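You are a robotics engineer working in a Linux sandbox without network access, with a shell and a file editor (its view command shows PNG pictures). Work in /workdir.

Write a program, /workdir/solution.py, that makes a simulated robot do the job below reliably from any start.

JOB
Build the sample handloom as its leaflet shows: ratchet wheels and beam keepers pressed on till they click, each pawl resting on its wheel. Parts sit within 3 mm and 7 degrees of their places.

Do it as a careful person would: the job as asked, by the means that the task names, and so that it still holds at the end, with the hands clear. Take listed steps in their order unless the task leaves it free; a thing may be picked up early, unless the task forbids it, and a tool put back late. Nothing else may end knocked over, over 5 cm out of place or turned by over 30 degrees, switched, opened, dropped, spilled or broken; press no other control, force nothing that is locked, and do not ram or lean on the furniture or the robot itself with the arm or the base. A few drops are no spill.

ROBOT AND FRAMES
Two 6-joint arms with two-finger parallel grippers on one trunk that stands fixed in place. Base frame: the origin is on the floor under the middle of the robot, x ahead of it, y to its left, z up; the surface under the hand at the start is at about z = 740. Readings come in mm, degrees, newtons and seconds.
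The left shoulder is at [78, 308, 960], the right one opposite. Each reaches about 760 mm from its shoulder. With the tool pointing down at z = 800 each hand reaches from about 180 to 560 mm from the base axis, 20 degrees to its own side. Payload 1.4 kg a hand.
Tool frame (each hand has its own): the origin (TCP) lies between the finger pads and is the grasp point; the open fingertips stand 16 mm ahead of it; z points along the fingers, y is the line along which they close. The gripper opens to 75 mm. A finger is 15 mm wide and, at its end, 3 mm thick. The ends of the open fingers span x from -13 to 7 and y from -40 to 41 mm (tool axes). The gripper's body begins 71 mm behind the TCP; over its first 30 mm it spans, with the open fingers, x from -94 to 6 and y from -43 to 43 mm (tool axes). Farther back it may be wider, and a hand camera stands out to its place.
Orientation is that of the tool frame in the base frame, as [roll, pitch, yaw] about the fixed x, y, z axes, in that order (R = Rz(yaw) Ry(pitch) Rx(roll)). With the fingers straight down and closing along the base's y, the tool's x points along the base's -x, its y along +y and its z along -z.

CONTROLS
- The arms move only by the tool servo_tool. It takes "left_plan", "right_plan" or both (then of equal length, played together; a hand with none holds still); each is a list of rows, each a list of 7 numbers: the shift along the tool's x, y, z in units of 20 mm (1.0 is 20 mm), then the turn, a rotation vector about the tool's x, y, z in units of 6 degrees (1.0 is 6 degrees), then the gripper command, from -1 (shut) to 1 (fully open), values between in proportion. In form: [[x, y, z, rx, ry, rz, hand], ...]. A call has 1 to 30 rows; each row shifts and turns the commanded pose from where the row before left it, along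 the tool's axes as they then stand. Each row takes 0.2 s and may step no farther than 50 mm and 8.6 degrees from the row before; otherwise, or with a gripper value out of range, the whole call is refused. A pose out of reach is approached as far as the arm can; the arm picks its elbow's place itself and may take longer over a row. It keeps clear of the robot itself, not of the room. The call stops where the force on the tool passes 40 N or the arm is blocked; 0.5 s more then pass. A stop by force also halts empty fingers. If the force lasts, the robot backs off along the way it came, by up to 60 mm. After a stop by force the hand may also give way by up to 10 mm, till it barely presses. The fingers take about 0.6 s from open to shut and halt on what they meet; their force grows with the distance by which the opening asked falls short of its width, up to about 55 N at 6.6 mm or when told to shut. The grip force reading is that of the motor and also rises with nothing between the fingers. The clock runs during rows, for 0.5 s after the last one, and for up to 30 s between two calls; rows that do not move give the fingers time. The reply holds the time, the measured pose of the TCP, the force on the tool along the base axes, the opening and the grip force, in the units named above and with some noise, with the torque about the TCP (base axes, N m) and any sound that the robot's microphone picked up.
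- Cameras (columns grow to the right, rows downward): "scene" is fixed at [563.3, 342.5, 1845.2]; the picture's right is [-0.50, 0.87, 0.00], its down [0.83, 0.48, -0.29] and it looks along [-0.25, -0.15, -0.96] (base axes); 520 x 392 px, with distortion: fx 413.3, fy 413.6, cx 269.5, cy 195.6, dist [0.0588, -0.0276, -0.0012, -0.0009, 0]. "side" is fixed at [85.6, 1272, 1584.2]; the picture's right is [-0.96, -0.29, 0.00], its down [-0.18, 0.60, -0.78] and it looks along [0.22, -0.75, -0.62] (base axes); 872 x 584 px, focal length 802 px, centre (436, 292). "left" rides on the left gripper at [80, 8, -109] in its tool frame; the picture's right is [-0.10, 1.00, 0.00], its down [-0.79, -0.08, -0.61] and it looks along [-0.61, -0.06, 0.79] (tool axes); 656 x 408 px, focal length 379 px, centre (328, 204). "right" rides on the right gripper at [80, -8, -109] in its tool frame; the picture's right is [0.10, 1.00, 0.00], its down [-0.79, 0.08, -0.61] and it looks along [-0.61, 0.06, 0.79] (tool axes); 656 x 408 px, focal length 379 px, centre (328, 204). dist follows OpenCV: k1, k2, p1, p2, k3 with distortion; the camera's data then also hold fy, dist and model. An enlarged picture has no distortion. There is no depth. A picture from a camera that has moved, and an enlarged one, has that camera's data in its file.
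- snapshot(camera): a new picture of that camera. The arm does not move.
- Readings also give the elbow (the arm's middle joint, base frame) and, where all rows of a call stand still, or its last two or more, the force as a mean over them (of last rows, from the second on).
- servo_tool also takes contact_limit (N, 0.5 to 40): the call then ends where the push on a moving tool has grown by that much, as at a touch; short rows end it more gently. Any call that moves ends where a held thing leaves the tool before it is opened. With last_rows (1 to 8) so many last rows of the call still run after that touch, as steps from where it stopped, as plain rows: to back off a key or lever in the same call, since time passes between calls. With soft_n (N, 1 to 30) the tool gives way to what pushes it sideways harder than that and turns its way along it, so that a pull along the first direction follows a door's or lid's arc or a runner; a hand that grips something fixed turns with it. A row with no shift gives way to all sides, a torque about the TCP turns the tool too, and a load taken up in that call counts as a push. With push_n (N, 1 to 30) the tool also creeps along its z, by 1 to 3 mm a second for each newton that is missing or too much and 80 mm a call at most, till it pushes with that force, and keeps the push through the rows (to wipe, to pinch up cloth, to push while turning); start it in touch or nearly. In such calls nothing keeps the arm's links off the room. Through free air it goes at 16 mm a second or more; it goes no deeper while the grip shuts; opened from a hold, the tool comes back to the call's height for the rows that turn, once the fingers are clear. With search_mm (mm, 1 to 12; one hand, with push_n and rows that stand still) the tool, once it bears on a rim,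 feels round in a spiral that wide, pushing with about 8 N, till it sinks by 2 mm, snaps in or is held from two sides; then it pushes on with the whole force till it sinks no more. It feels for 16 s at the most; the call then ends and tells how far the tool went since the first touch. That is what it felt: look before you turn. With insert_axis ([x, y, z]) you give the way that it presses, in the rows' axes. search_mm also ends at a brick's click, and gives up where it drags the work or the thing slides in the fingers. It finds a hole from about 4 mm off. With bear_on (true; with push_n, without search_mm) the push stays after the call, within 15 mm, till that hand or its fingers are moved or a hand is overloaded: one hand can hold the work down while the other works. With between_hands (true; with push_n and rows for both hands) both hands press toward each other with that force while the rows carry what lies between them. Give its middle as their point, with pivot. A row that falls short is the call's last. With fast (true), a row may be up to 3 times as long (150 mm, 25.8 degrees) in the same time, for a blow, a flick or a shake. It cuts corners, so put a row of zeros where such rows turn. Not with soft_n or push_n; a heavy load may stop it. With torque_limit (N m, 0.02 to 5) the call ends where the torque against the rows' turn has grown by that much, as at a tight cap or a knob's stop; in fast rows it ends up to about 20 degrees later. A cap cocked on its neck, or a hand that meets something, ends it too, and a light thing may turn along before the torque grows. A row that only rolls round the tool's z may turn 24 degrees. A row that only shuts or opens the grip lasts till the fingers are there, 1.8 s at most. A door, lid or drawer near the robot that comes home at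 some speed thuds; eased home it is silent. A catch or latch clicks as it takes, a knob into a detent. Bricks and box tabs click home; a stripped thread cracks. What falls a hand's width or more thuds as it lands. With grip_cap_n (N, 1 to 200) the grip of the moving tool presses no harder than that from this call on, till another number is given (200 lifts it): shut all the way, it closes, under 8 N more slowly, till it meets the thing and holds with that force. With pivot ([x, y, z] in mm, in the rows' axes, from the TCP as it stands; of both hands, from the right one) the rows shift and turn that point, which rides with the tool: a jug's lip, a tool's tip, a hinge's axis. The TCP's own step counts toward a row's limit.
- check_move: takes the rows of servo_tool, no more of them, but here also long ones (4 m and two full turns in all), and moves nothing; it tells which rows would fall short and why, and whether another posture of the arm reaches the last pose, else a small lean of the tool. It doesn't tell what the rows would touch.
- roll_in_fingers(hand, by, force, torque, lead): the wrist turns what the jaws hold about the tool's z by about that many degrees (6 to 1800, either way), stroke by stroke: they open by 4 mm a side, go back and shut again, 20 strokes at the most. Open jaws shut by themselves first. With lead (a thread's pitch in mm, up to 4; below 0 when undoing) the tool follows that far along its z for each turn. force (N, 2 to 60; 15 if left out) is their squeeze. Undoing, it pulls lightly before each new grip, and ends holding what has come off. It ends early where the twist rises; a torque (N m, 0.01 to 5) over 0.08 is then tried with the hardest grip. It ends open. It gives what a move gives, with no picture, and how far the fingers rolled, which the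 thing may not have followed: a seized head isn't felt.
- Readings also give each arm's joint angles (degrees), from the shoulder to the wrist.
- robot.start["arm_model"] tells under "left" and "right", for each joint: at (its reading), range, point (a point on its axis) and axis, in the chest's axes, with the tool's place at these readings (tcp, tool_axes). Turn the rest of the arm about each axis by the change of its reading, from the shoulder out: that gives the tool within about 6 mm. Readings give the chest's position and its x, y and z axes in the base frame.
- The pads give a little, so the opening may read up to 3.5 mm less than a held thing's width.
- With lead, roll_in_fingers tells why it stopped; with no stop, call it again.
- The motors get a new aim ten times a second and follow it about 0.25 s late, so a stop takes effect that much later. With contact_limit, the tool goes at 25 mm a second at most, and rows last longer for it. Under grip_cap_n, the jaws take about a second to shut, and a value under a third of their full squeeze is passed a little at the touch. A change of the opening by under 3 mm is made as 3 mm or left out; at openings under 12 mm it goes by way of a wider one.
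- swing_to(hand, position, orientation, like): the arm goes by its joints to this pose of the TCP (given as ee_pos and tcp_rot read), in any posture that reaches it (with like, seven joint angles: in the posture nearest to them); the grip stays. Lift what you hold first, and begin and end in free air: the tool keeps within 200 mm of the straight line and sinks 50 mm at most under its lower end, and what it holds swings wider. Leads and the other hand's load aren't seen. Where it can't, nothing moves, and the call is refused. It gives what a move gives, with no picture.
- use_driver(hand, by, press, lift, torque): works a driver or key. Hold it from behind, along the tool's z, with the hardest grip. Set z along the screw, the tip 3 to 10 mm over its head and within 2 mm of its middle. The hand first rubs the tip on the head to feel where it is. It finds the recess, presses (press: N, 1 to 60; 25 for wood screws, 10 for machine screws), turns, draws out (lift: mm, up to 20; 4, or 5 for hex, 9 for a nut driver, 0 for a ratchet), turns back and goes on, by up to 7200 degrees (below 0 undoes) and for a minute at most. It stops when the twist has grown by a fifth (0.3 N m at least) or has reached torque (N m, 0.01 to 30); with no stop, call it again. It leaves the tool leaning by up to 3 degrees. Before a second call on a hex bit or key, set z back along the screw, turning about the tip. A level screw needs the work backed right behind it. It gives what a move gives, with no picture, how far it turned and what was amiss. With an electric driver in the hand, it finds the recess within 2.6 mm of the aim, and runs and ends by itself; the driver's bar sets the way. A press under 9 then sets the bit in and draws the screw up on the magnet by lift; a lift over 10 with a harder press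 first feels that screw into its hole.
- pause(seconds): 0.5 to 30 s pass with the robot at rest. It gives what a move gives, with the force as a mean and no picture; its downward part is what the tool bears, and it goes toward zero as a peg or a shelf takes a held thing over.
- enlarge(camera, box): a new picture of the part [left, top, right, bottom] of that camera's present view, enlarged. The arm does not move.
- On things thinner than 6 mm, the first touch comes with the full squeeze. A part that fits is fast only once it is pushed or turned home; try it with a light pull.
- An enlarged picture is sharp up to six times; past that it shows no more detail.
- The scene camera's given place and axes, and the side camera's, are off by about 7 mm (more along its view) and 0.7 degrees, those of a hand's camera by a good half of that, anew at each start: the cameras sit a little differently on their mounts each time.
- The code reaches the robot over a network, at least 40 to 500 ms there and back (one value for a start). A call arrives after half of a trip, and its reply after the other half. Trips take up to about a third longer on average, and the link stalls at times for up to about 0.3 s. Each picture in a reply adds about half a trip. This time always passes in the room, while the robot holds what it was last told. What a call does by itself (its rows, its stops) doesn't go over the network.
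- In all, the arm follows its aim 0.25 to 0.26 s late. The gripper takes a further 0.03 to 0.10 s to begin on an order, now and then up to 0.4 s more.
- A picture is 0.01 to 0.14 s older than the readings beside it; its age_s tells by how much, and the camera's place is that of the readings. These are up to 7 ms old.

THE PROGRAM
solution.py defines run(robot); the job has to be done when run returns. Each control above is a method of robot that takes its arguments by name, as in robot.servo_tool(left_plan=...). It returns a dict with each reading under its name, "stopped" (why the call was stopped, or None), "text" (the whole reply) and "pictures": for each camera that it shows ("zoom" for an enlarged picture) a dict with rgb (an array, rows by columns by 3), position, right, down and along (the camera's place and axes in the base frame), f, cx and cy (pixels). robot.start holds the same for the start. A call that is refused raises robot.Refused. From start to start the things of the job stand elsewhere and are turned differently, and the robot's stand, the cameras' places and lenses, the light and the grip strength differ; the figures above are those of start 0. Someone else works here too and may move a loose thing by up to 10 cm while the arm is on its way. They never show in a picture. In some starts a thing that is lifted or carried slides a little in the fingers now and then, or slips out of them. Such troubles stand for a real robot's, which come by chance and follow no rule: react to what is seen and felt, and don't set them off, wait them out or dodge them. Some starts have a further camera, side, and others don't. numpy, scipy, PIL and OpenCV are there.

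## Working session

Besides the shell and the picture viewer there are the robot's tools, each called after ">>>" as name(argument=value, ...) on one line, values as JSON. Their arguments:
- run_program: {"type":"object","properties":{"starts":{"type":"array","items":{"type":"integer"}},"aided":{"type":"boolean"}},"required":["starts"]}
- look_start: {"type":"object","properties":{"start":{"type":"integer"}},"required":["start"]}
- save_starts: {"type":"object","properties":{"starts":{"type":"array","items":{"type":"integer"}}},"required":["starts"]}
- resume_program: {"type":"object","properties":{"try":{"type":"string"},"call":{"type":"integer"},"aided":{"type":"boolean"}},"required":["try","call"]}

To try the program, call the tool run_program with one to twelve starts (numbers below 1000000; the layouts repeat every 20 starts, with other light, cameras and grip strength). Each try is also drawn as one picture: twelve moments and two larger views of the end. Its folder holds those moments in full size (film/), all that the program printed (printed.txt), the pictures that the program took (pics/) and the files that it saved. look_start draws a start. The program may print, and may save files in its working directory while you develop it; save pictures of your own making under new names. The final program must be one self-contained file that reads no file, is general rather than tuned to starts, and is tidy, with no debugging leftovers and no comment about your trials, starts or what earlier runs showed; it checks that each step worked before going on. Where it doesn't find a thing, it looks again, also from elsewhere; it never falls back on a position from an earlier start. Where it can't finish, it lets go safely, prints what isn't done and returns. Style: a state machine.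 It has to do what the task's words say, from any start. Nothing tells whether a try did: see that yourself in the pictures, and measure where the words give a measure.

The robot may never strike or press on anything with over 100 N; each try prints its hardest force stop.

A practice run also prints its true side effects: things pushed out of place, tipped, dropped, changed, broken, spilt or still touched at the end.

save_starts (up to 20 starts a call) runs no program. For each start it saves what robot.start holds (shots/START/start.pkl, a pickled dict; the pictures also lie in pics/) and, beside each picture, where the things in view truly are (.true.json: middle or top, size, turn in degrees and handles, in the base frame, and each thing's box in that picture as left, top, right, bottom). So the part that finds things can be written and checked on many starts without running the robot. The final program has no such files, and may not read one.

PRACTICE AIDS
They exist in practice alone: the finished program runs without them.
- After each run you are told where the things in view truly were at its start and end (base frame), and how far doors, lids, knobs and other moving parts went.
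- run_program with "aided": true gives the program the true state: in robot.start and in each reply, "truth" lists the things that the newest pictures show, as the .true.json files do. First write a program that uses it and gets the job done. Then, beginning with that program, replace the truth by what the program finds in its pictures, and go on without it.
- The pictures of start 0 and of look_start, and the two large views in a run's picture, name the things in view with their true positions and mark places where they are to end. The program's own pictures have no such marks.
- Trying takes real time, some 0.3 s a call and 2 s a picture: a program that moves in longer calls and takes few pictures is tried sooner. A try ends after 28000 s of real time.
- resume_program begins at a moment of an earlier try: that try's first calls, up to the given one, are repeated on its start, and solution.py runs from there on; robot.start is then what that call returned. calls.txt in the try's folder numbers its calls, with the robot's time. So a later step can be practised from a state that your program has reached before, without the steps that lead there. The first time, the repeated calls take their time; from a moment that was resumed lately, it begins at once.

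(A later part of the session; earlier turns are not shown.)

```bash
cd /workdir; cat src/h_build.py | tail -n +421
```

```text
                self.setbacks += 1
                state = self.recover if self.setbacks <= self.PATIENCE else self.give_up
                if self.setbacks > self.PATIENCE + 2:
                    break
        undone = [place.kind for place in self.places if not place.done]
        print('Not done: ' + ', '.join(undone) + '.' if undone else 'The loom is built.')

    @property
    def places(self):
        return [place for step in self.steps for place in step]

    @property
    def part(self):
        return self.place.part

    @property
    def held(self):
        """The leg by which the part is in a hand, if it is."""
        if self.holding and self.holding.arm.load:
            self.holding.tool = inv(self.holding.arm.grip)
            return self.holding
        return None

    def planner(self, leeway, manner=Planner):
        world = self.world
        return manner(world.arms, world.things, self.part, self.place, world.base.T, leeway, self.setbacks)

    def rise(self):
        for arm in self.world.arms:
            self.world.travel(arm, arm.raised)
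            self.world.park(arm)
        return self.survey

    def survey(self):
        self.world.survey()
        return self.calibrate

    def calibrate(self):
        for arm in self.world.arms:
            self.world.calibrate(arm)
            self.world.park(arm)
        return self.lay_out

    def effort(self, base, whole=True):
        """What it would cost to build the loom with the base at a pose: the whole work, or just putting the parts in."""
        things, total = [Thing(t.name, t.shape, base if t.name == 'base' else t.T) for t in self.world.things], 0.0
        loose = list(things)
        for place in itertools.takewhile(lambda _: whole or total < self.HOPELESS, self.places):
            part = loose.pop([t.name for t in loose].index(place.kind))
            planner = Planner(self.world.arms, things, part, place, base)
            total += min(planner.plan()[0] if whole else np.min(list(planner.last_costs.values())), self.HOPELESS)
            part.T = base @ place.home
        return total

    def lay_out(self):
        """The base is alike both ways round, so the pinned side goes where the hands work best."""
        base = self.world.base
        effort, base.T = min(((self.effort(T), T) for T in base.T @ kind_of('base').alike), key=lambda option: option[0])
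        self.world.anchors[base] = base.T
        if not self.hauls:
            effort += self.effort(shifted(base.T, self.MARGIN), whole=False)
        return self.choose if effort < self.HOPELESS or self.hauls > 2 else self.draw_near

    def draw_near(self):
        """Moves the base to where the hands can work all round it. The trays tell how near the table surely reaches."""
        world, base, options = self.world, self.world.base, []
        trays = [t for t in world.holders if t is not base]
        edge = min(apply(t.T, t.shape.corners)[:, 0].min() for t in trays)
        for nearer, turned in itertools.product(range(25, 151, 25), (-15, 0, 15)):
            goals = [shifted(base.T @ spun(Z, turned), (-nearer, aside, 0)) for aside in (0, 12, -12, 25, -25)]
            rooms = [Obstacles(trays).room([(base.shape, line(base.T, goal, 20.0))], 8.0).min() for goal in goals]
            goal = goals[np.argmax(rooms)]
            overhang = max(edge - apply(goal, base.shape.corners)[:, 0].min(), 0)
            if max(rooms) > 3 and overhang < 110:
                effort = min(self.effort(shifted(T, self.MARGIN), whole=False) for T in goal @ kind_of('base').alike)
                options.append((effort + overhang / 25 + nearer / 80 + abs(turned) / 15, goal))
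        cost, goal = min(options, key=lambda option: option[0], default=(np.inf, None))
        if cost > self.HOPELESS:
            return self.choose
        self.hauls += 1
        haul(world, goal)
        return self.lay_out

    def choose(self):
        place = next((p for p in self.places if not p.done), None)
        if not place:
            return self.inspect
        self.place, self.setbacks, self.misses, self.rested = place, 0, [], None
        place.part = next(t for t in self.world.named(place.kind) if t not in self.world.built)
        return self.plan

    def plan(self):
        held = self.held
        if self.setbacks > self.PATIENCE:
            return self.give_up
        for leeway in (3.5,) if held else (1.8, 3.0):
            cost, self.legs = self.planner(leeway).plan(held)
            if cost > Planner.FREEING and self.part.name.split()[-1] in FALLEN:
                cost, self.legs = self.planner(leeway, Salvager).plan(held)
            if self.legs:
                break
        if not self.legs and held:
            return self.put_back
        if not self.legs:
            self.misses.append(apply(self.part.T, self.part.shape.middle))
            raise Setback(f'there is no way to bring the {self.part.name} to its place')
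        if not held:
            return self.spot
        return {Leg.PLACE: self.carry, Leg.PASS: self.offer, Leg.PUT_DOWN: self.put_down}[self.legs[0].ending]

    def spot(self):
        """Brings the open hand before the part and looks where exactly that is. If it is hidden, the fingers will tell."""
        world, leg, part, offered = self.world, self.legs[0], self.part, self.held
        arm, before = leg.arm, leg.tool @ pose(-Planner.BACK * Z)
        if not offered:
            world.park(world.other(arm))
        arm.jaws(OPEN if world.mover(arm, OPEN).room([arm.joints(part.T @ before)])[0] > 5 else leg.opening)
        world.reach(arm, part.T @ before)
        for _ in range(3):
            middle = apply(part.T, part.shape.middle)
            play = Freedom([part], middle, 2.5, 2) if offered else Freedom([part], middle, (2.5, 2.5, 0.3), (1, 1, 3))
            fit = world.look(arm, [part], [play], 24)
            if not fit.hides(part) and fit.support[part] < (0.45 if offered or self.setbacks else 0.6):
                self.misses.append(middle)
                raise Setback(f'the {part.name} is not where it was')
            if apart(arm.tool, part.T @ before)[0] < 4:
                return self.grasp
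            arm.settle(part.T @ before, 2.0)
        raise Setback(f'the hand does not get to the {part.name}')

    def levering(self):
        """A keeper that is wedged in the gap would lift its tray. Tells the turn by which its head levers it out."""
        world, leg, part = self.world, self.legs[0], self.part
        tray, stem = world.named('fittings tray')[0], apply(part.T, (0, 0, -14))
        if part.name != 'keeper' or GAP.depth(apply(inv(tray.T), [stem]))[0] > 0:
            return pose()
        tips = np.array(mirrored(lambda s: twist(np.r_[ORIGIN, 0.5 * s * tray.T[:3, 1]], stem)))
        qs = leg.arm.joints(shifted(tips @ part.T @ leg.tool, 7 * Z))
        rooms = Mover(leg.arm, [t for t in world.things if t is not part], leg.width).room(np.nan_to_num(qs), 8.0)
        costs = strain(qs) + cramped(rooms, 4.0)
        if not np.isfinite(costs.min()):
            raise Setback('there is no room to lever the keeper out')
        return tips[costs.argmin()]

    def lift(self, arm):
        """A keeper that is jammed takes its tray along. It is then rocked under a light pull till it comes free."""
        start, mover = arm.aimed, Mover(arm, [t for t in self.world.things if t is not self.part], arm.opening)
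        for axis in (Y, Y, X, Y) if self.part.name == 'keeper' else ():
            arm.slide(shifted(start, 30 * Z), step=8.0)
            if arm.burden < self.JAMMED:
                break
            for degrees in (0, 8, 16, -8, -16, 0):
                tool = shifted(start, 14 * Z) @ pose(TIP) @ spun(axis, degrees) @ pose(-TIP)
                if np.isfinite(strain(arm.joints(tool))) and mover.room([arm.joints(tool)])[0] > -1:
                    arm.slide(tool, step=4.0)
        arm.slide(shifted(start, Planner.LIFT * Z), step=8.0)

    def grasp(self):
        leg, part, giving = self.legs[0], self.part, self.held
        arm, levering = leg.arm, self.levering()
        if not arm.seize(part.T @ leg.tool, leg.opening, leg.width):
            raise Setback(f'the fingers missed the {part.name}')
        if not giving:
            self.rested = Thing(part.name, part.shape, part.T, part.holder)
        self.holding, self.place.fast = leg, False
        arm.take(part, inv(leg.tool))
        if giving:
            giving.arm.let_go(giving.opening)
        else:
            arm.slide(levering @ arm.aimed, step=3.0)
            self.lift(arm)
        arm.carry()
        return self.weigh

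    def weigh(self):
        """Looks how the part sits in the fingers. If that can't be made out, it is put back."""
        arm = self.holding.arm
        for slack in (2.0, 4.0, 7.0):
            fit = self.world.look(arm, starts=48, slack=slack)
            if fit.hides(self.part):
                self.world.travel(arm, arm.raised)
            elif fit.support[self.part] > 0.45:
                return self.plan
            arm.grip = arm.flush
        return self.put_back

    def put_back(self):
        self.legs = [self.held.until(self.rested.T, Leg.PUT_BACK)]
        return self.put_down

    def offer(self):
        leg = self.legs.pop(0)
        self.world.reach(leg.arm, leg.end @ leg.tool)
        self.world.look(leg.arm)
        self.setbacks += not self.legs[0].fits
        return self.spot

    def put_down(self):
        world, leg, part = self.world, self.legs[0], self.part
        arm = leg.arm
        world.park(world.other(arm))
        world.reach(arm, shifted(leg.end, Planner.LIFT * Z) @ leg.tool)
        world.look(arm)
        arm.settle(shifted(leg.end, 24 * Z) @ inv(arm.grip))
        arm.set_down(36.0)
        arm.let_go(leg.opening)
        part.holder = world.holder_under(part)
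        self.setbacks += 1
        if self.setbacks > self.PATIENCE:
            return self.finish
        return self.search if leg.ending == Leg.PUT_BACK else self.plan

    def carry(self):
        world, arm = self.world, self.legs[0].arm
        fitting, end = self.place.fitting, self.legs[0].end
        manner = {'wheel': Threading, 'pawl': Threading, 'keeper': Laying, 'shuttle': Laying}.get(self.part.name, Insertion)
        insertion = manner(world, arm, fitting, inv(world.base.T) @ end)
        world.park(world.other(arm))
        world.reach(arm, insertion.tool((0, 0), fitting.entry + Planner.STAND_OFF))
        world.look(arm, starts=24)
        sought = [self.part, Thing(self.part.name, self.part.shape, end), *(insertion.guides or [world.base])]
        world.watch(world.other(arm), apply(insertion.frame, (0, 0, fitting.entry)), sought, (arm.tool @ arm.mount)[:3, 3])
        self.insertion = insertion
        return self.insert

    def insert(self):
        insertion = self.insertion
        insertion.arm.clicked = False
        if not insertion.go_home():
            self.holding.fits = False
            raise Setback(f'the {self.part.name} does not go in with this grip')
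        insertion.ease()
        return self.release

    def release(self):
        leg, seat, self.insertion = self.legs.pop(0), self.insertion.seat, None
        self.world.build_in(self.part, self.place.settling @ seat)
        leg.arm.let_go(leg.opening)
        self.place.fast, self.place.pressed = leg.arm.clicked or not self.place.fitting.clicks, False
        return self.check if self.place.fast else self.press

    def press(self):
        manner = Clamp if self.part.name == 'wheel' else Press
        self.place.pressed = True
        self.place.fast = any(manner(self.world, self.world.built[self.part]).run() for _ in range(2))
        if not self.place.fast:
            raise Setback(f'the {self.part.name} does not click')
        return self.check

    def sits(self, place, arm):
        """Looks, and if in doubt from elsewhere again, whether a part sits in its place.

        A part that has clicked home may lie hidden under others."""
        world, part = self.world, place.part
        for again in (False, True):
            if again:
                arm = world.show(apply(world.base.T, place.home[:3, 3]), part) or arm
            play = Freedom([part], part.T[:3, 3], 1.5 + 0.015 * (part.shape.high - part.shape.low), 2, part.T[:3, :3])
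            fit = world.look(arm, [part], [play], 32, close=part)
            if fit.support[part] > 0.5 and not fit.hides(part) and place.holds(inv(world.base.T) @ part.T):
                return True
        return fit.hides(part) and place.fitting.clicks

    def check(self):
        arm = min(self.world.arms, key=lambda arm: apart(arm.tool, self.part.T)[0])
        if not self.sits(self.place, arm):
            raise Setback(f'the {self.part.name} is not in its place')
        self.place.done = True
        return self.choose

    def inspect(self):
        """Looks whether the parts that sit loosest are still in their places."""
        self.inspections += 1
        for self.place in self.steps[-2] + self.steps[-1]:
            if not self.sits(self.place, self.world.nearest(self.world.base.T[:3, 3])):
                self.place.done, self.setbacks, self.misses, self.rested = False, 0, [], None
                return self.search if self.inspections < 4 else self.finish
        return self.finish

    def withdraw(self, arm):
        """Takes the strain off an arm, and draws it and its load back from whatever they touch."""
        arm.relax()
        if not arm.load and arm.opening > arm.asked + 3:
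            arm.jaws(arm.opening + 8)
        for _ in range(2):
            if self.world.mover(arm).room([arm.q])[0] < 6:
                out = self.insertion.frame[:3, 2] if self.insertion else Z
                with contextlib.suppress(Setback):
                    arm.slide(shifted(arm.aimed, 40 * (out if arm.load else -arm.tool[:3, 2])), step=8.0)

    def recover(self):
        """Frees both hands after a setback, and takes the job up again from what is found."""
        for arm in sorted(self.world.arms, key=lambda arm: bool(arm.load)):
            self.withdraw(arm)
        self.insertion = None
        if not self.place:
            return self.rise
        if not self.held:
            return self.search
        for holder in self.world.holders:
            self.world.refit(holder)
        return self.weigh

    def search(self):
        """Finds the trays, the base and the part anew."""
        world, part = self.world, self.part
        world.built.pop(part, None)
        if self.rested and apart(part.T, self.rested.T)[0] < Planner.LIFT + 30:
            part.T, part.holder = self.rested.T, self.rested.holder
        for arm in world.arms:
            world.park(arm)
        for holder in world.holders:
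            world.refit(holder)
        self.rested = None
        if not Search(world, part, self.misses).run():
            raise Setback(f'the {part.name} is not to be found')
        part.holder, seat = world.holder_under(part), inv(world.base.T) @ part.T
        if not self.place.holds(seat) or self.place.pressed and not self.place.fast:
            return self.plan
        world.build_in(part, min(self.place.home @ kind_of(part.name).alike, key=lambda T: apart(T, seat)[1]))
        return self.press if self.place.fitting.clicks and not self.place.fast else self.check

    def give_up(self):
        for arm in self.world.arms:
            self.withdraw(arm)
        if not self.held:
            return self.finish
        _, self.legs = min(self.planner(3.5).freeing([(0, self.held)], np.inf), key=lambda plan: plan[0], default=(0, []))
        return self.put_down if self.legs else self.finish

    def finish(self):
        for arm in self.world.arms:
            self.world.park(arm)
        return None


def run(robot):
    builder = Builder(robot)
    builder.run(builder.rise)
```

```bash
cd /workdir; cat src/f_loom.py
```

```text
# ---------------------------------------------------------------- the loom

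U, V = 0, 1


class Fitting:
    """How a kind of part goes home, along way in the base's frame. U and V are the two directions across that way.

    The part leads with a point nose mm ahead of its origin. rims tells with how many mm to go it can land on
    something, and in which directions it is then to be swept. In each direction it comes leaning by slant degrees
    and aside mm from its middle, and its guides may give way by give mm. For the last short mm there is no room
    for the fingers to open, and it may be let go with enough mm to go."""

    def __init__(self, nose, rims, slant, aside, give=(0, 0), way=-Z, short=0.0, enough=2.5, clicks=False):
        self.nose, self.rims, self.way, self.short, self.enough, self.clicks = nose, rims, way, short, enough, clicks
        self.slant, self.aside, self.give = (np.array(pair, float) for pair in (slant, aside, give))
        self.levels = np.array([max((left for left, axes in rims.items() if axis in axes), default=0) for axis in (U, V)])
        self.entry = max(rims) + 2


FITTINGS = {
    'side': Fitting(0, {14: (V, U), 7: (U,)}, (1, 12), (3, 4), (4, 0)),
    'post': Fitting(0, {17: (V, U)}, (8, 8), (4, 4)),
    'rail': Fitting(-18, {36: (V,), 18: (U,)}, (12, 0), (3.5, 0), (0, 4)),
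    'beam': Fitting(0, {41: (V,), 30: (U,)}, (0, 0), (0, 0), (0, 3), enough=12),
    'wheel': Fitting(7, {17: (V,)}, (0, -12), (0, 3), way=Y, short=9, clicks=True),
    'keeper': Fitting(17, {17: (U,), 7: (V,)}, (12, 0), (4, 0), enough=4, clicks=True),
    'pawl': Fitting(5, {16: (V,)}, (0, -12), (0, 3), way=Y, short=7),
    'heddle': Fitting(0, {74: (U,), 67: (U, V)}, (10, 3.5), (3.5, 3), (4, 4)),
    'shuttle': Fitting(5, {8: (U,)}, (8, 0), (4, 0), (2, 4)),
}


# How loosely the parts sit in the loom: sigmas of their shift in mm and their turn in degrees, in the base's axes.
PLAY = {'side': ((0.3, 0.4, 0), (1.5, 0, 0)), 'post': ((0.3, 0.3, 0), (0.8, 0.8, 0)), 'rail': ((0.4, 0.8, 0), 0),
        'beam': ((0.3, 1.8, 0), 0), 'wheel': ((0, 2, 0), (0, 6, 0)), 'keeper': ((0, 1, 0), 0),
        'pawl': ((0, 1.5, 0), (0, 3, 0)), 'heddle': ((1, 1, 0), 0), 'shuttle': ((1, 1, 0), 0)}


class Place:
    """Where a part belongs, in the base's frame. It is put in at T, from where it settles at home."""

    def __init__(self, kind, home, T=None):
        self.kind, self.home, self.fitting = kind, home, FITTINGS[kind.split()[-1]]
        self.T = home if T is None else T
        self.settling = home @ inv(self.T)
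        self.part, self.done, self.fast, self.pressed = None, False, False, False

    def holds(self, T):
        """Tells whether the part, at the pose T in the base's frame, sits here."""
        shape, off = SHAPES[self.kind], inv(self.home) @ T
        near = np.linalg.norm(apply(off, shape.middle) - shape.middle) < 3.5 and shape.depth(apply(off, shape.corners)).max() < 5.5
        return near and min(apart(off, alike)[1] for alike in kind_of(self.kind).alike) < 30


def pawl_place(s):
    """A pawl goes on raised over its wheel, and with its hub ahead, since a finger is in the way of its tip."""
    return Place('pawl', flat(s * 42, -100, 69.5, 90 - 90 * s) @ spun(X, 90) @ spun(Z, -3),
                 flat(s * 42, -99, 69.5, 90 - 93 * s) @ spun(X, 90) @ spun(Z, 5))


def leaflet_steps():
    return [
        [Place('plain side', flat(0, 85, -14)), Place('pinned side', flat(0, -85, -14))],
        [Place('post', flat(0, 64, -17, 180)), Place('post', flat(0, -64, -17))]
        + mirrored(lambda s: Place('rail', flat(s * 128, 0, 30, 90))),
        [Place('cloth beam', flat(-85, 0, 40.6, 90)), Place('warp beam', flat(85, 0, 40.6, 90))],
        mirrored(lambda s: Place('wheel', pose((s * 85, -100, 40.6)) @ spun(X, 90)))
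        + [Place('keeper', flat(s * 85, t * 85, 66)) for t in (-1, 1) for s in (-1, 1)],
        mirrored(pawl_place) + [Place('heddle', flat(0, 0, 23, 90)), Place('shuttle', flat(-35, 0, 88, 90))]]


class Hold:
    """A family of grips: the fingertips at one of the tips, closing along across, and pointing along towards
    after a lean about across. They open by gap a side, and only a hold that fits is used to put a part in."""

    def __init__(self, tips, across, towards, width, leans=range(-60, 61, 10), gap=7.0, fits=True, cost=0.0):
        self.width, self.gap, self.fits = width, gap, fits
        self.tools, self.costs = [], []
        for (rank, tip), lean, y in itertools.product(enumerate(tips), leans, (across, -across)):
            z = turn(across, lean) @ towards
            self.tools.append(pose(tip - TIP[2] * z, np.column_stack([np.cross(y, z), y, z])))
            self.costs.append(cost + 0.3 * rank + (lean / 70) ** 2)


class Kind:
    """The grips of a kind of part as tool poses in its frame, and the turns that leave it as it was."""

    def __init__(self, name, holds, alike):
        self.shape, self.holds, self.alike = SHAPES[name], holds, np.array(alike)
        rows = [(T, cost, h.width, h.gap, h.fits) for h in holds for T, cost in zip(h.tools, h.costs)]
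        tools, costs, widths, gaps, fits = (np.array(column) for column in zip(*rows))
        alone = Obstacles([Thing(name, self.shape, pose())])
        free = alone.room(hand_pieces(tools, widths + 2 * gaps)) > 1.5
        self.tools = (self.alike[:, None] @ tools[free]).reshape(-1, 4, 4)
        self.costs, self.widths, self.gaps, self.fits = (np.tile(a[free], len(alike)) for a in (costs, widths, gaps, fits))
        self.openings = self.widths + 2 * self.gaps


@functools.cache
def kind_of(name):
    same, half_turn = [pose()], [pose(), spun(Z, 180)]
    if name == 'base':
        return Kind(name, [Hold([(x, 98.25, -10) for x in (0, 50, -50, 100, -100)], Y, -Z, 13.5, (-20, 0, 20), 4.0)], half_turn)
    if name.endswith('side'):
        fallen = mirrored(lambda s: Hold([(x, 3 * s, 73) for x in (-107, 107)], X, s * Y, 30.8, (-20, 0, 20), 3.5, False))
        return Kind(name, [Hold([(0, 0, 77), (12, 0, 77), (-12, 0, 77)], Y, -Z, 12)] + fallen, same)
    if name.endswith('beam'):
        tips = [(x, 0, -7) for x in (0, 20, -20, 40, -40)]
        return Kind(name, [Hold(tips, Y, -Z, 34 if name == 'cloth beam' else 40, range(-60, 61, 15), gap=5.0)],
                    [spun(X, a) for a in range(0, 360, 20)])
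    if name == 'rail':
        return Kind(name, [Hold([(x, 0, 24) for x in (0, 25, -25)], Y, -Z, 10),
                           Hold([(x, 2.5, 22) for x in (55, -55)], Z, Y, 44, (-30, 0, 30), 5.0, False)], half_turn)
    if name == 'post':
        return Kind(name, [Hold([(0, 0, 88), (0, 0, 96)], X, -Z, 24),
                           Hold([(0, 0, 40)], X, -Z, 24, (-90, -70, 70, 90), fits=False),
                           Hold([(0, 0, 30)], Y, -Z, 20, (-90, -70, 70, 90), fits=False)], same)
    if name == 'heddle':
        return Kind(name, [Hold([(x, 0, 72) for x in (0, 25, -25)], Y, -Z, 10)], half_turn)
    if name == 'shuttle':
        return Kind(name, [Hold([(x, 0, -4) for x in (0, 20, -20, 40, -40)], Y, -Z, 27, gap=5.0),
                           Hold([(x, 0, 0) for x in (75, -75)], Z, Y, 10, (-30, 0, 30), fits=False)],
                    half_turn + [T @ spun(X, 180) for T in half_turn])
    if name == 'keeper':
        wide = range(-90, 91, 15)
        return Kind(name, [Hold([(0, 0, 2.5), (0, 0, 5), (8, 0, 4), (11, 0, 4)], Y, -Z, 15, wide, gap=5.0),
                           Hold([(0, 0, 2.5), (0, 0, 5), (0, 3, 6), (0, -3, 6)], X, -Z, 30, wide, gap=4.0, cost=0.3),
                           Hold([(0, y, -10) for y in (3, -3)], X, -Z, 12, range(90, 271, 30), 5.0, False),
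                           Hold([(0, 0, -8)], Y, -Z, 12, range(90, 271, 30), 5.0, False),
                           Hold([(x, y, -2.5) for x in (-3, 0, 3) for y in (-3, 1)], Z, -Y, 29, range(-90, 91, 10), 4.0, False)], half_turn)
    if name == 'wheel':
        return Kind(name, [Hold([(0, 0, -4)], Y, -Z, 44, (-40, -20, 0, 20, 40), gap=5.0, fits=False),
                           Hold([(10, 0, 0)], Z, -X, 14, (0,), gap=4.0)],
                    [spun(Z, a) @ spun(X, b) for a in np.arange(0, 360, 22.5) for b in (0, 180)])
    return Kind(name, [Hold([(0, 0, -2.5)], Y, -Z, 18, (-40, -20, 0, 20, 40), gap=5.0, fits=False),
                       Hold([(34, -3, 0)], Z, -Y, 10, gap=4.0)], [pose(), spun(X, 180)])


# More places to grip a part that has fallen: the way across, the width, and the values of x, y and z between the pads.
FALLEN = {
    'side': [(X, 30.8, (-107, 107), (0,), (70, 75)), (X, 53.4, (-118.3, 118.3), (0,), (63, 72)),
             (Y, 12, range(-105, 106, 35), (0,), (25, 50))],
    'rail': [(Y, 10, (0, 30, 60), (0,), (22,)), (Y, 10, (85,), (0,), (31,)), (Z, 44, (0, 25, 48, 68, 97.5), (0,), (22,))],
    'post': [(X, 24, (0,), (0,), range(11, 101, 11)), (Y, 20, (0,), (0,), (11, 21, 31))],
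    'heddle': [(Y, 10, (0, 25, 50), (0,), (10, 80)), (Y, 10, (54,), (0,), (30, 45, 60))],
    'shuttle': [(Y, 21.6, (68, 88), (0,), (0,)), (Z, 10, (68, 88), (0,), (0,))],
}


@functools.cache
def fallen_kind_of(name):
    kind = kind_of(name)
    holds = [Hold([point + 2.5 * towards], across, towards, width, range(-40, 41, 10), 3.0, False,
                  2 + np.linalg.norm(point - kind.shape.middle) / 60)
             for across, width, *values in FALLEN[name.split()[-1]] for point in itertools.product(*values)
             for towards in (s * np.roll(across, k) for s in (-1, 1) for k in (1, 2))]
    return Kind(name, kind.holds + holds, kind.alike)


def upright(up):
    return Rotation.align_vectors([Z], [unit(up)])[0].as_matrix()


def lying(shape, R):
    return pose(-(shape.corners @ R[2]).min() * Z, R)


def rests_of(name):
    """The poses in which a part can lie on the level z = 0; in the first it is safe to put it down."""
    ups = {'post': (Z, X, -X, Y, -Y), 'keeper': (Z, Y, -Z, (0.88, 0, 0.47)), 'rail': (Z, Y), 'heddle': (Z, Y),
           'plain side': (Z, Y, -Y), 'pinned side': (Z, -Y, (0, 0.97, 0.23)), 'pawl': (Z, (-0.08, 1, 0))}.get(name, [Z])
    return [lying(SHAPES[name], upright(up)) for up in ups]


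def attitudes(name, tilted):
    """The ways in which a part may lie turned: at rest on a level, or leaning on something as well."""
    shape, rests = SHAPES[name], [T[:3, :3] for T in rests_of(name)]
    if tilted:
        ups = [turn(Z, 137.5 * k) @ turn(Y, math.degrees(math.acos(1 - (k + 0.5) / 20))) @ Z for k in range(40)]
        rests += [upright(up / np.maximum(shape.high - shape.low, 40) ** 0.75) for up in ups]
    return np.vstack([turns(Z, np.arange(0, 360, np.clip(400 / shape.reach, 4, 12))) @ R for R in rests])


class Leg:
    """One hand's share in moving a part: its grip, the part's pose at the end, and what happens there."""

    PLACE, PASS, PUT_DOWN, PUT_BACK = 'place', 'pass', 'put down', 'put back'

    def __init__(self, arm, tool, width, gap, fits, end=None, ending=None):
        self.arm, self.tool, self.width, self.gap, self.fits = arm, tool, width, gap, fits
        self.opening, self.end, self.ending = width + 2 * gap, end, ending

    def until(self, end, ending):
        return Leg(self.arm, self.tool, self.width, self.gap, self.fits, end, ending)


class Planner:
    """Finds the legs that take a part to its place: directly, from hand to hand, or by way of a put-down."""

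    BACK, LIFT, STAND_OFF = 45.0, 45.0, 20.0
    PASSING, RESTING, FREEING = 5.0, 7.0, 50.0
    CHOICE, kind_of = 25, staticmethod(kind_of)

    def __init__(self, arms, things, part, place, base, leeway=0.0, whim=0):
        """The fingers may brush things by leeway mm. After setbacks, a whim above 0 makes it try other grips."""
        self.arms, self.part, self.kind, self.leeway = arms, part, self.kind_of(part.name), leeway
        self.costs = self.kind.costs + np.random.default_rng(whim).uniform(0, min(whim, 3), len(self.kind.costs))
        self.things = [t for t in things if t is not part]
        way, short = base[:3, :3] @ place.fitting.way, place.fitting.short
        self.goals = base @ place.T @ self.kind.alike
        self.short, self.out = -way * short, -way * (place.fitting.entry + self.STAND_OFF - short)
        fits, count = self.kind.fits, len(self.kind.tools)
        self.last_costs = {arm: np.full(count, np.inf) for arm in arms}
        self.last_ends = {arm: np.zeros((count, 4, 4)) for arm in arms}
        for arm in arms:
            self.last_costs[arm][fits], self.last_ends[arm][fits] = self.placing(
                arm, self.kind.tools[fits], self.kind.openings[fits])

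    def lifting(self, arm, tools, openings, most=150):
        return working(arm, self.things, tools, openings, self.LIFT * Z, self.leeway, most)

    def picking(self, arm, T, costs=0.0):
        """For each grip, the cost of picking the part up from the pose T, on top of the given costs."""
        costs, kind = costs + self.costs, self.kind
        ks = np.isfinite(costs)
        costs[ks] += self.lifting(arm, T @ kind.tools[ks], kind.openings[ks], 12 * self.CHOICE)
        return costs

    def placing(self, arm, tools, openings):
        """For each of some grips: the cost of putting the part in with it, and the part's pose then."""
        every = (shifted(self.goals, self.short) @ tools[:, None]).reshape(-1, 4, 4)
        _, first, back = np.unique((every.reshape(-1, 16) @ np.sqrt(np.arange(16))).round(4), True, True)
        cost = working(arm, self.things, every[first], np.repeat(openings, len(self.goals))[first], self.out, self.leeway)
        cost = cost[back].reshape(len(tools), -1)
        return cost.min(1), self.goals[cost.argmin(1)]

    def leg(self, arm, k):
        kind = self.kind
        return Leg(arm, kind.tools[k], kind.widths[k], kind.gaps[k], kind.fits[k], self.last_ends[arm][k], Leg.PLACE)

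    def plan(self, held=None):
        """The cost and the legs, beginning with the leg held if the part is in a hand already."""
        if held:
            cost, end = self.placing(held.arm, held.tool[None], np.array([held.opening]))
            firsts, plans = [(0.0, held)], [(cost[0] if held.fits else np.inf, [held.until(end[0], Leg.PLACE)])]
        else:
            firsts, plans = [], []
            for arm in self.arms:
                costs = self.picking(arm, self.part.T)
                firsts += [(costs[k], self.leg(arm, k)) for k in np.argsort(costs)[:self.CHOICE] if np.isfinite(costs[k])]
                costs = costs + self.last_costs[arm]
                plans.append((costs.min(), [self.leg(arm, costs.argmin())]))
        placeable = any(np.isfinite(costs).any() for costs in self.last_costs.values())
        for planning in (self.passing, self.resting, self.freeing) if placeable else ():
            plans += planning(firsts, min(cost for cost, _ in plans))
        cost, legs = min(plans, key=lambda plan: plan[0])
        return cost, legs if np.isfinite(cost) else []

    def passing(self, firsts, limit):
        pairs, plans = [], []
        for cost, leg in firsts:
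            taker = next(a for a in self.arms if a is not leg.arm)
            costs = cost + self.PASSING + self.costs + self.last_costs[taker]
            ks = np.argsort(costs)[:min(200, (costs < limit).sum())]
            if len(ks):
                costs = costs[ks] + cramped(self.between_hands(leg, ks) - 1, self.leeway / 2)
                pairs += [(costs[i], leg, self.leg(taker, ks[i])) for i in np.argsort(costs)[:5]]
        for cost, giving, taking in sorted(pairs, key=lambda pair: pair[0])[:40]:
            if cost + 0.5 < limit:
                effort, end = self.meeting(giving, taking)
                plans.append((cost + effort, [giving.until(end, Leg.PASS), taking]))
                limit = min(limit, cost + effort)
        return plans

    def between_hands(self, leg, ks):
        """The room between the hand of a leg and hands with the grips ks, either of them open."""
        kind, rooms = self.kind, []
        for mine, theirs in ((leg.width, kind.openings), (leg.opening, kind.widths)):
            hand = [Thing('hand', shape, T[0]) for shape, T in hand_pieces(leg.tool[None], mine)]
            rooms.append(Obstacles(hand).room(hand_pieces(kind.tools[ks], theirs[ks]), 8.0))
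        return np.minimum(*rooms)

    def meeting(self, giving, taking):
        """The cost of the best pose at which to pass the part on, and that pose."""
        poses = meeting_poses()
        qs = [[leg.arm.joints(poses @ leg.tool @ pose(-back * Z)) for back in (0, self.BACK)] for leg in (giving, taking)]
        cost = sum(strain(q) + (q[:, 3:] ** 2).sum(1) / 12000 for pair in qs for q in pair) / 2
        for k in np.argsort(cost)[:min(8, np.isfinite(cost).sum())]:
            giver, taker = giving.arm.body(qs[0][0][k], giving.opening), taking.arm.pieces(qs[1][0][k], taking.opening)
            rooms = [Obstacles(giver).room(taker[4:]), Obstacles(giver[4:]).room(taker[:4]),
                     Mover(giving.arm, self.things, giving.opening, self.part, inv(giving.tool)).room([qs[0][0][k]]),
                     Mover(taking.arm, self.things, taking.opening).room([qs[1][0][k]])]
            if min(rooms) > 12:
                return cost[k], poses[k]
        return np.inf, None

    def spots(self, rest, count):
        """Poses in which the part can be left on a tray or on the base, lying as it does in the pose rest."""
        rng, shape = np.random.default_rng(0), self.kind.shape
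        floors = [t.T @ pose(rng.uniform(t.shape.low, t.shape.high) * (1, 1, 0) + FLOORS[t.name] * Z)
                  for t in self.things if t.name in FLOORS for _ in range(count)]
        spots = np.array([T @ spun(Z, rng.uniform(0, 360)) @ rest @ self.kind.alike[rng.integers(len(self.kind.alike))]
                          for T in floors])
        under = apply(spots, shape.corners[np.argsort(shape.corners[:, 0])[::1 + len(shape.corners) // 16]])
        under[:, :, 2] = under[:, :, 2].min(1, keepdims=True) - 3
        borne = [t.shape.depth(apply(inv(t.T), under.reshape(-1, 3))) < 0 for t in self.things if t.name in FLOORS]
        free = Obstacles(self.things).room([(shape, shifted(spots, 8 * Z))], 8.0) > 7.5
        return spots[free & np.any(borne, 0).reshape(len(spots), -1).all(1)]

    def resting(self, firsts, limit):
        if not firsts or limit < self.RESTING + 2:
            return []
        spots, plans = self.spots(rests_of(self.part.name)[0], 500), []
        if not len(spots):
            return []

        def rough(arm, tools, costs):
            at = (spots[:, None] @ tools).reshape(-1, 4, 4)
            return (strain(arm.joints(at)) + 2.5 * (1 + at[:, 2, 2])).reshape(len(spots), -1).T + costs[:, None]
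        lasts = {arm: np.argsort(costs + self.costs)[:60] for arm, costs in self.last_costs.items()}
        putting = np.vstack([rough(leg.arm, leg.tool[None], np.array([cost])) for cost, leg in firsts])
        taking = np.vstack([rough(arm, self.kind.tools[ks], self.last_costs[arm][ks]) for arm, ks in lasts.items()])
        total = putting.min(0) + taking.min(0)
        for k in np.argsort(total)[:min(10, np.isfinite(total).sum())]:
            options = [firsts[i] for i in np.argsort(putting[:, k])[:3]]
            costs = [cost + self.lifting(leg.arm, (spots[k] @ leg.tool)[None], np.array([leg.opening]))[0] for cost, leg in options]
            cost = min(costs) + min(self.picking(arm, spots[k], self.last_costs[arm]).min() for arm in self.arms)
            plans.append((cost + self.RESTING, [options[np.argmin(costs)][1].until(spots[k], Leg.PUT_DOWN)]))
        return plans

    def freeing(self, firsts, limit):
        """As a last resort the part is only put down where there are more ways to take it."""
        plans = []
        for rest in rests_of(self.part.name) if np.isinf(limit) else []:
            spots = self.spots(rest, 200)
            for cost, leg in sorted(firsts, key=lambda first: first[0])[:3]:
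                costs = cost + self.lifting(leg.arm, spots @ leg.tool, np.full(len(spots), leg.opening))
                for k in np.argsort(costs)[:min(3, np.isfinite(costs).sum())]:
                    ways = sum(np.isfinite(self.picking(arm, spots[k])).sum() for arm in self.arms)
                    plans.append((self.FREEING + costs[k] + 200 / (ways + 1), [leg.until(spots[k], Leg.PUT_DOWN)]))
            if plans:
                break
        return plans


class Salvager(Planner):
    """Plans for a fallen part, with more grips. The other hand may hold it till the first one has taken it anew."""

    CHOICE, kind_of = 70, staticmethod(fallen_kind_of)

    def freeing(self, firsts, limit):
        plans, every = [], np.arange(len(self.costs))
        for cost, first in sorted(firsts, key=lambda first: first[0])[:24:8] if np.isinf(limit) else []:
            helper, lasts = next(a for a in self.arms if a is not first.arm), self.costs + self.last_costs[first.arm]
            last = self.leg(first.arm, lasts.argmin())
            costs = cost + lasts.min() + self.costs + sum(cramped(self.between_hands(leg, every) - 1) for leg in (first, last))
            for k in np.argsort(costs)[:min(12, np.isfinite(costs).sum())]:
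                helping = self.leg(helper, k)
                effort, end = self.meeting(first, helping)
                if np.isfinite(effort):
                    plans.append((costs[k] + effort + self.meeting(helping, last)[0], [first.until(end, Leg.PASS), helping]))
        return plans + super().freeing(firsts, min([limit, *(cost for cost, _ in plans)]))


def working(arm, things, tools, openings, away, leeway=0.0, most=150):
    """What it costs to work at each of some tool poses, to come along the fingers and to leave by away."""
    qs = [arm.joints(T) for T in (tools, tools @ pose(-Planner.BACK * Z), shifted(tools, away))]
    cost = sum(strain(q) for q in qs) / 3 + 2.5 * (1 + tools[:, 2, 2])
    rows = np.argsort(cost)[:min(most, np.isfinite(cost).sum())]
    total = np.full(len(cost), np.inf)
    if len(rows):
        room = Mover(arm, things, np.tile(openings[rows], 3)).room(np.vstack([q[rows] for q in qs]), 8.0)
        total[rows] = cost[rows] + cramped(room.reshape(3, -1).min(0), leeway)
    return total


def cramped(room, leeway=0.0):
    """What it costs to work with so little room. At a price, up to leeway mm of the least room may be lacking."""
    lack = np.maximum(0.8 - room, 0)
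    return np.where(lack <= leeway, 4 / (room + lack) - 0.5 + 14 * lack / max(leeway, 1), np.inf)


@functools.cache
def meeting_poses(count=5000):
    poses = np.tile(np.eye(4), (count, 1, 1))
    poses[:, :3, :3] = Rotation.random(count, 0).as_matrix()
    poses[:, :3, 3] = np.random.default_rng(0).uniform((330, -90, 930), (470, 90, 1020), (count, 3))
    return poses
```

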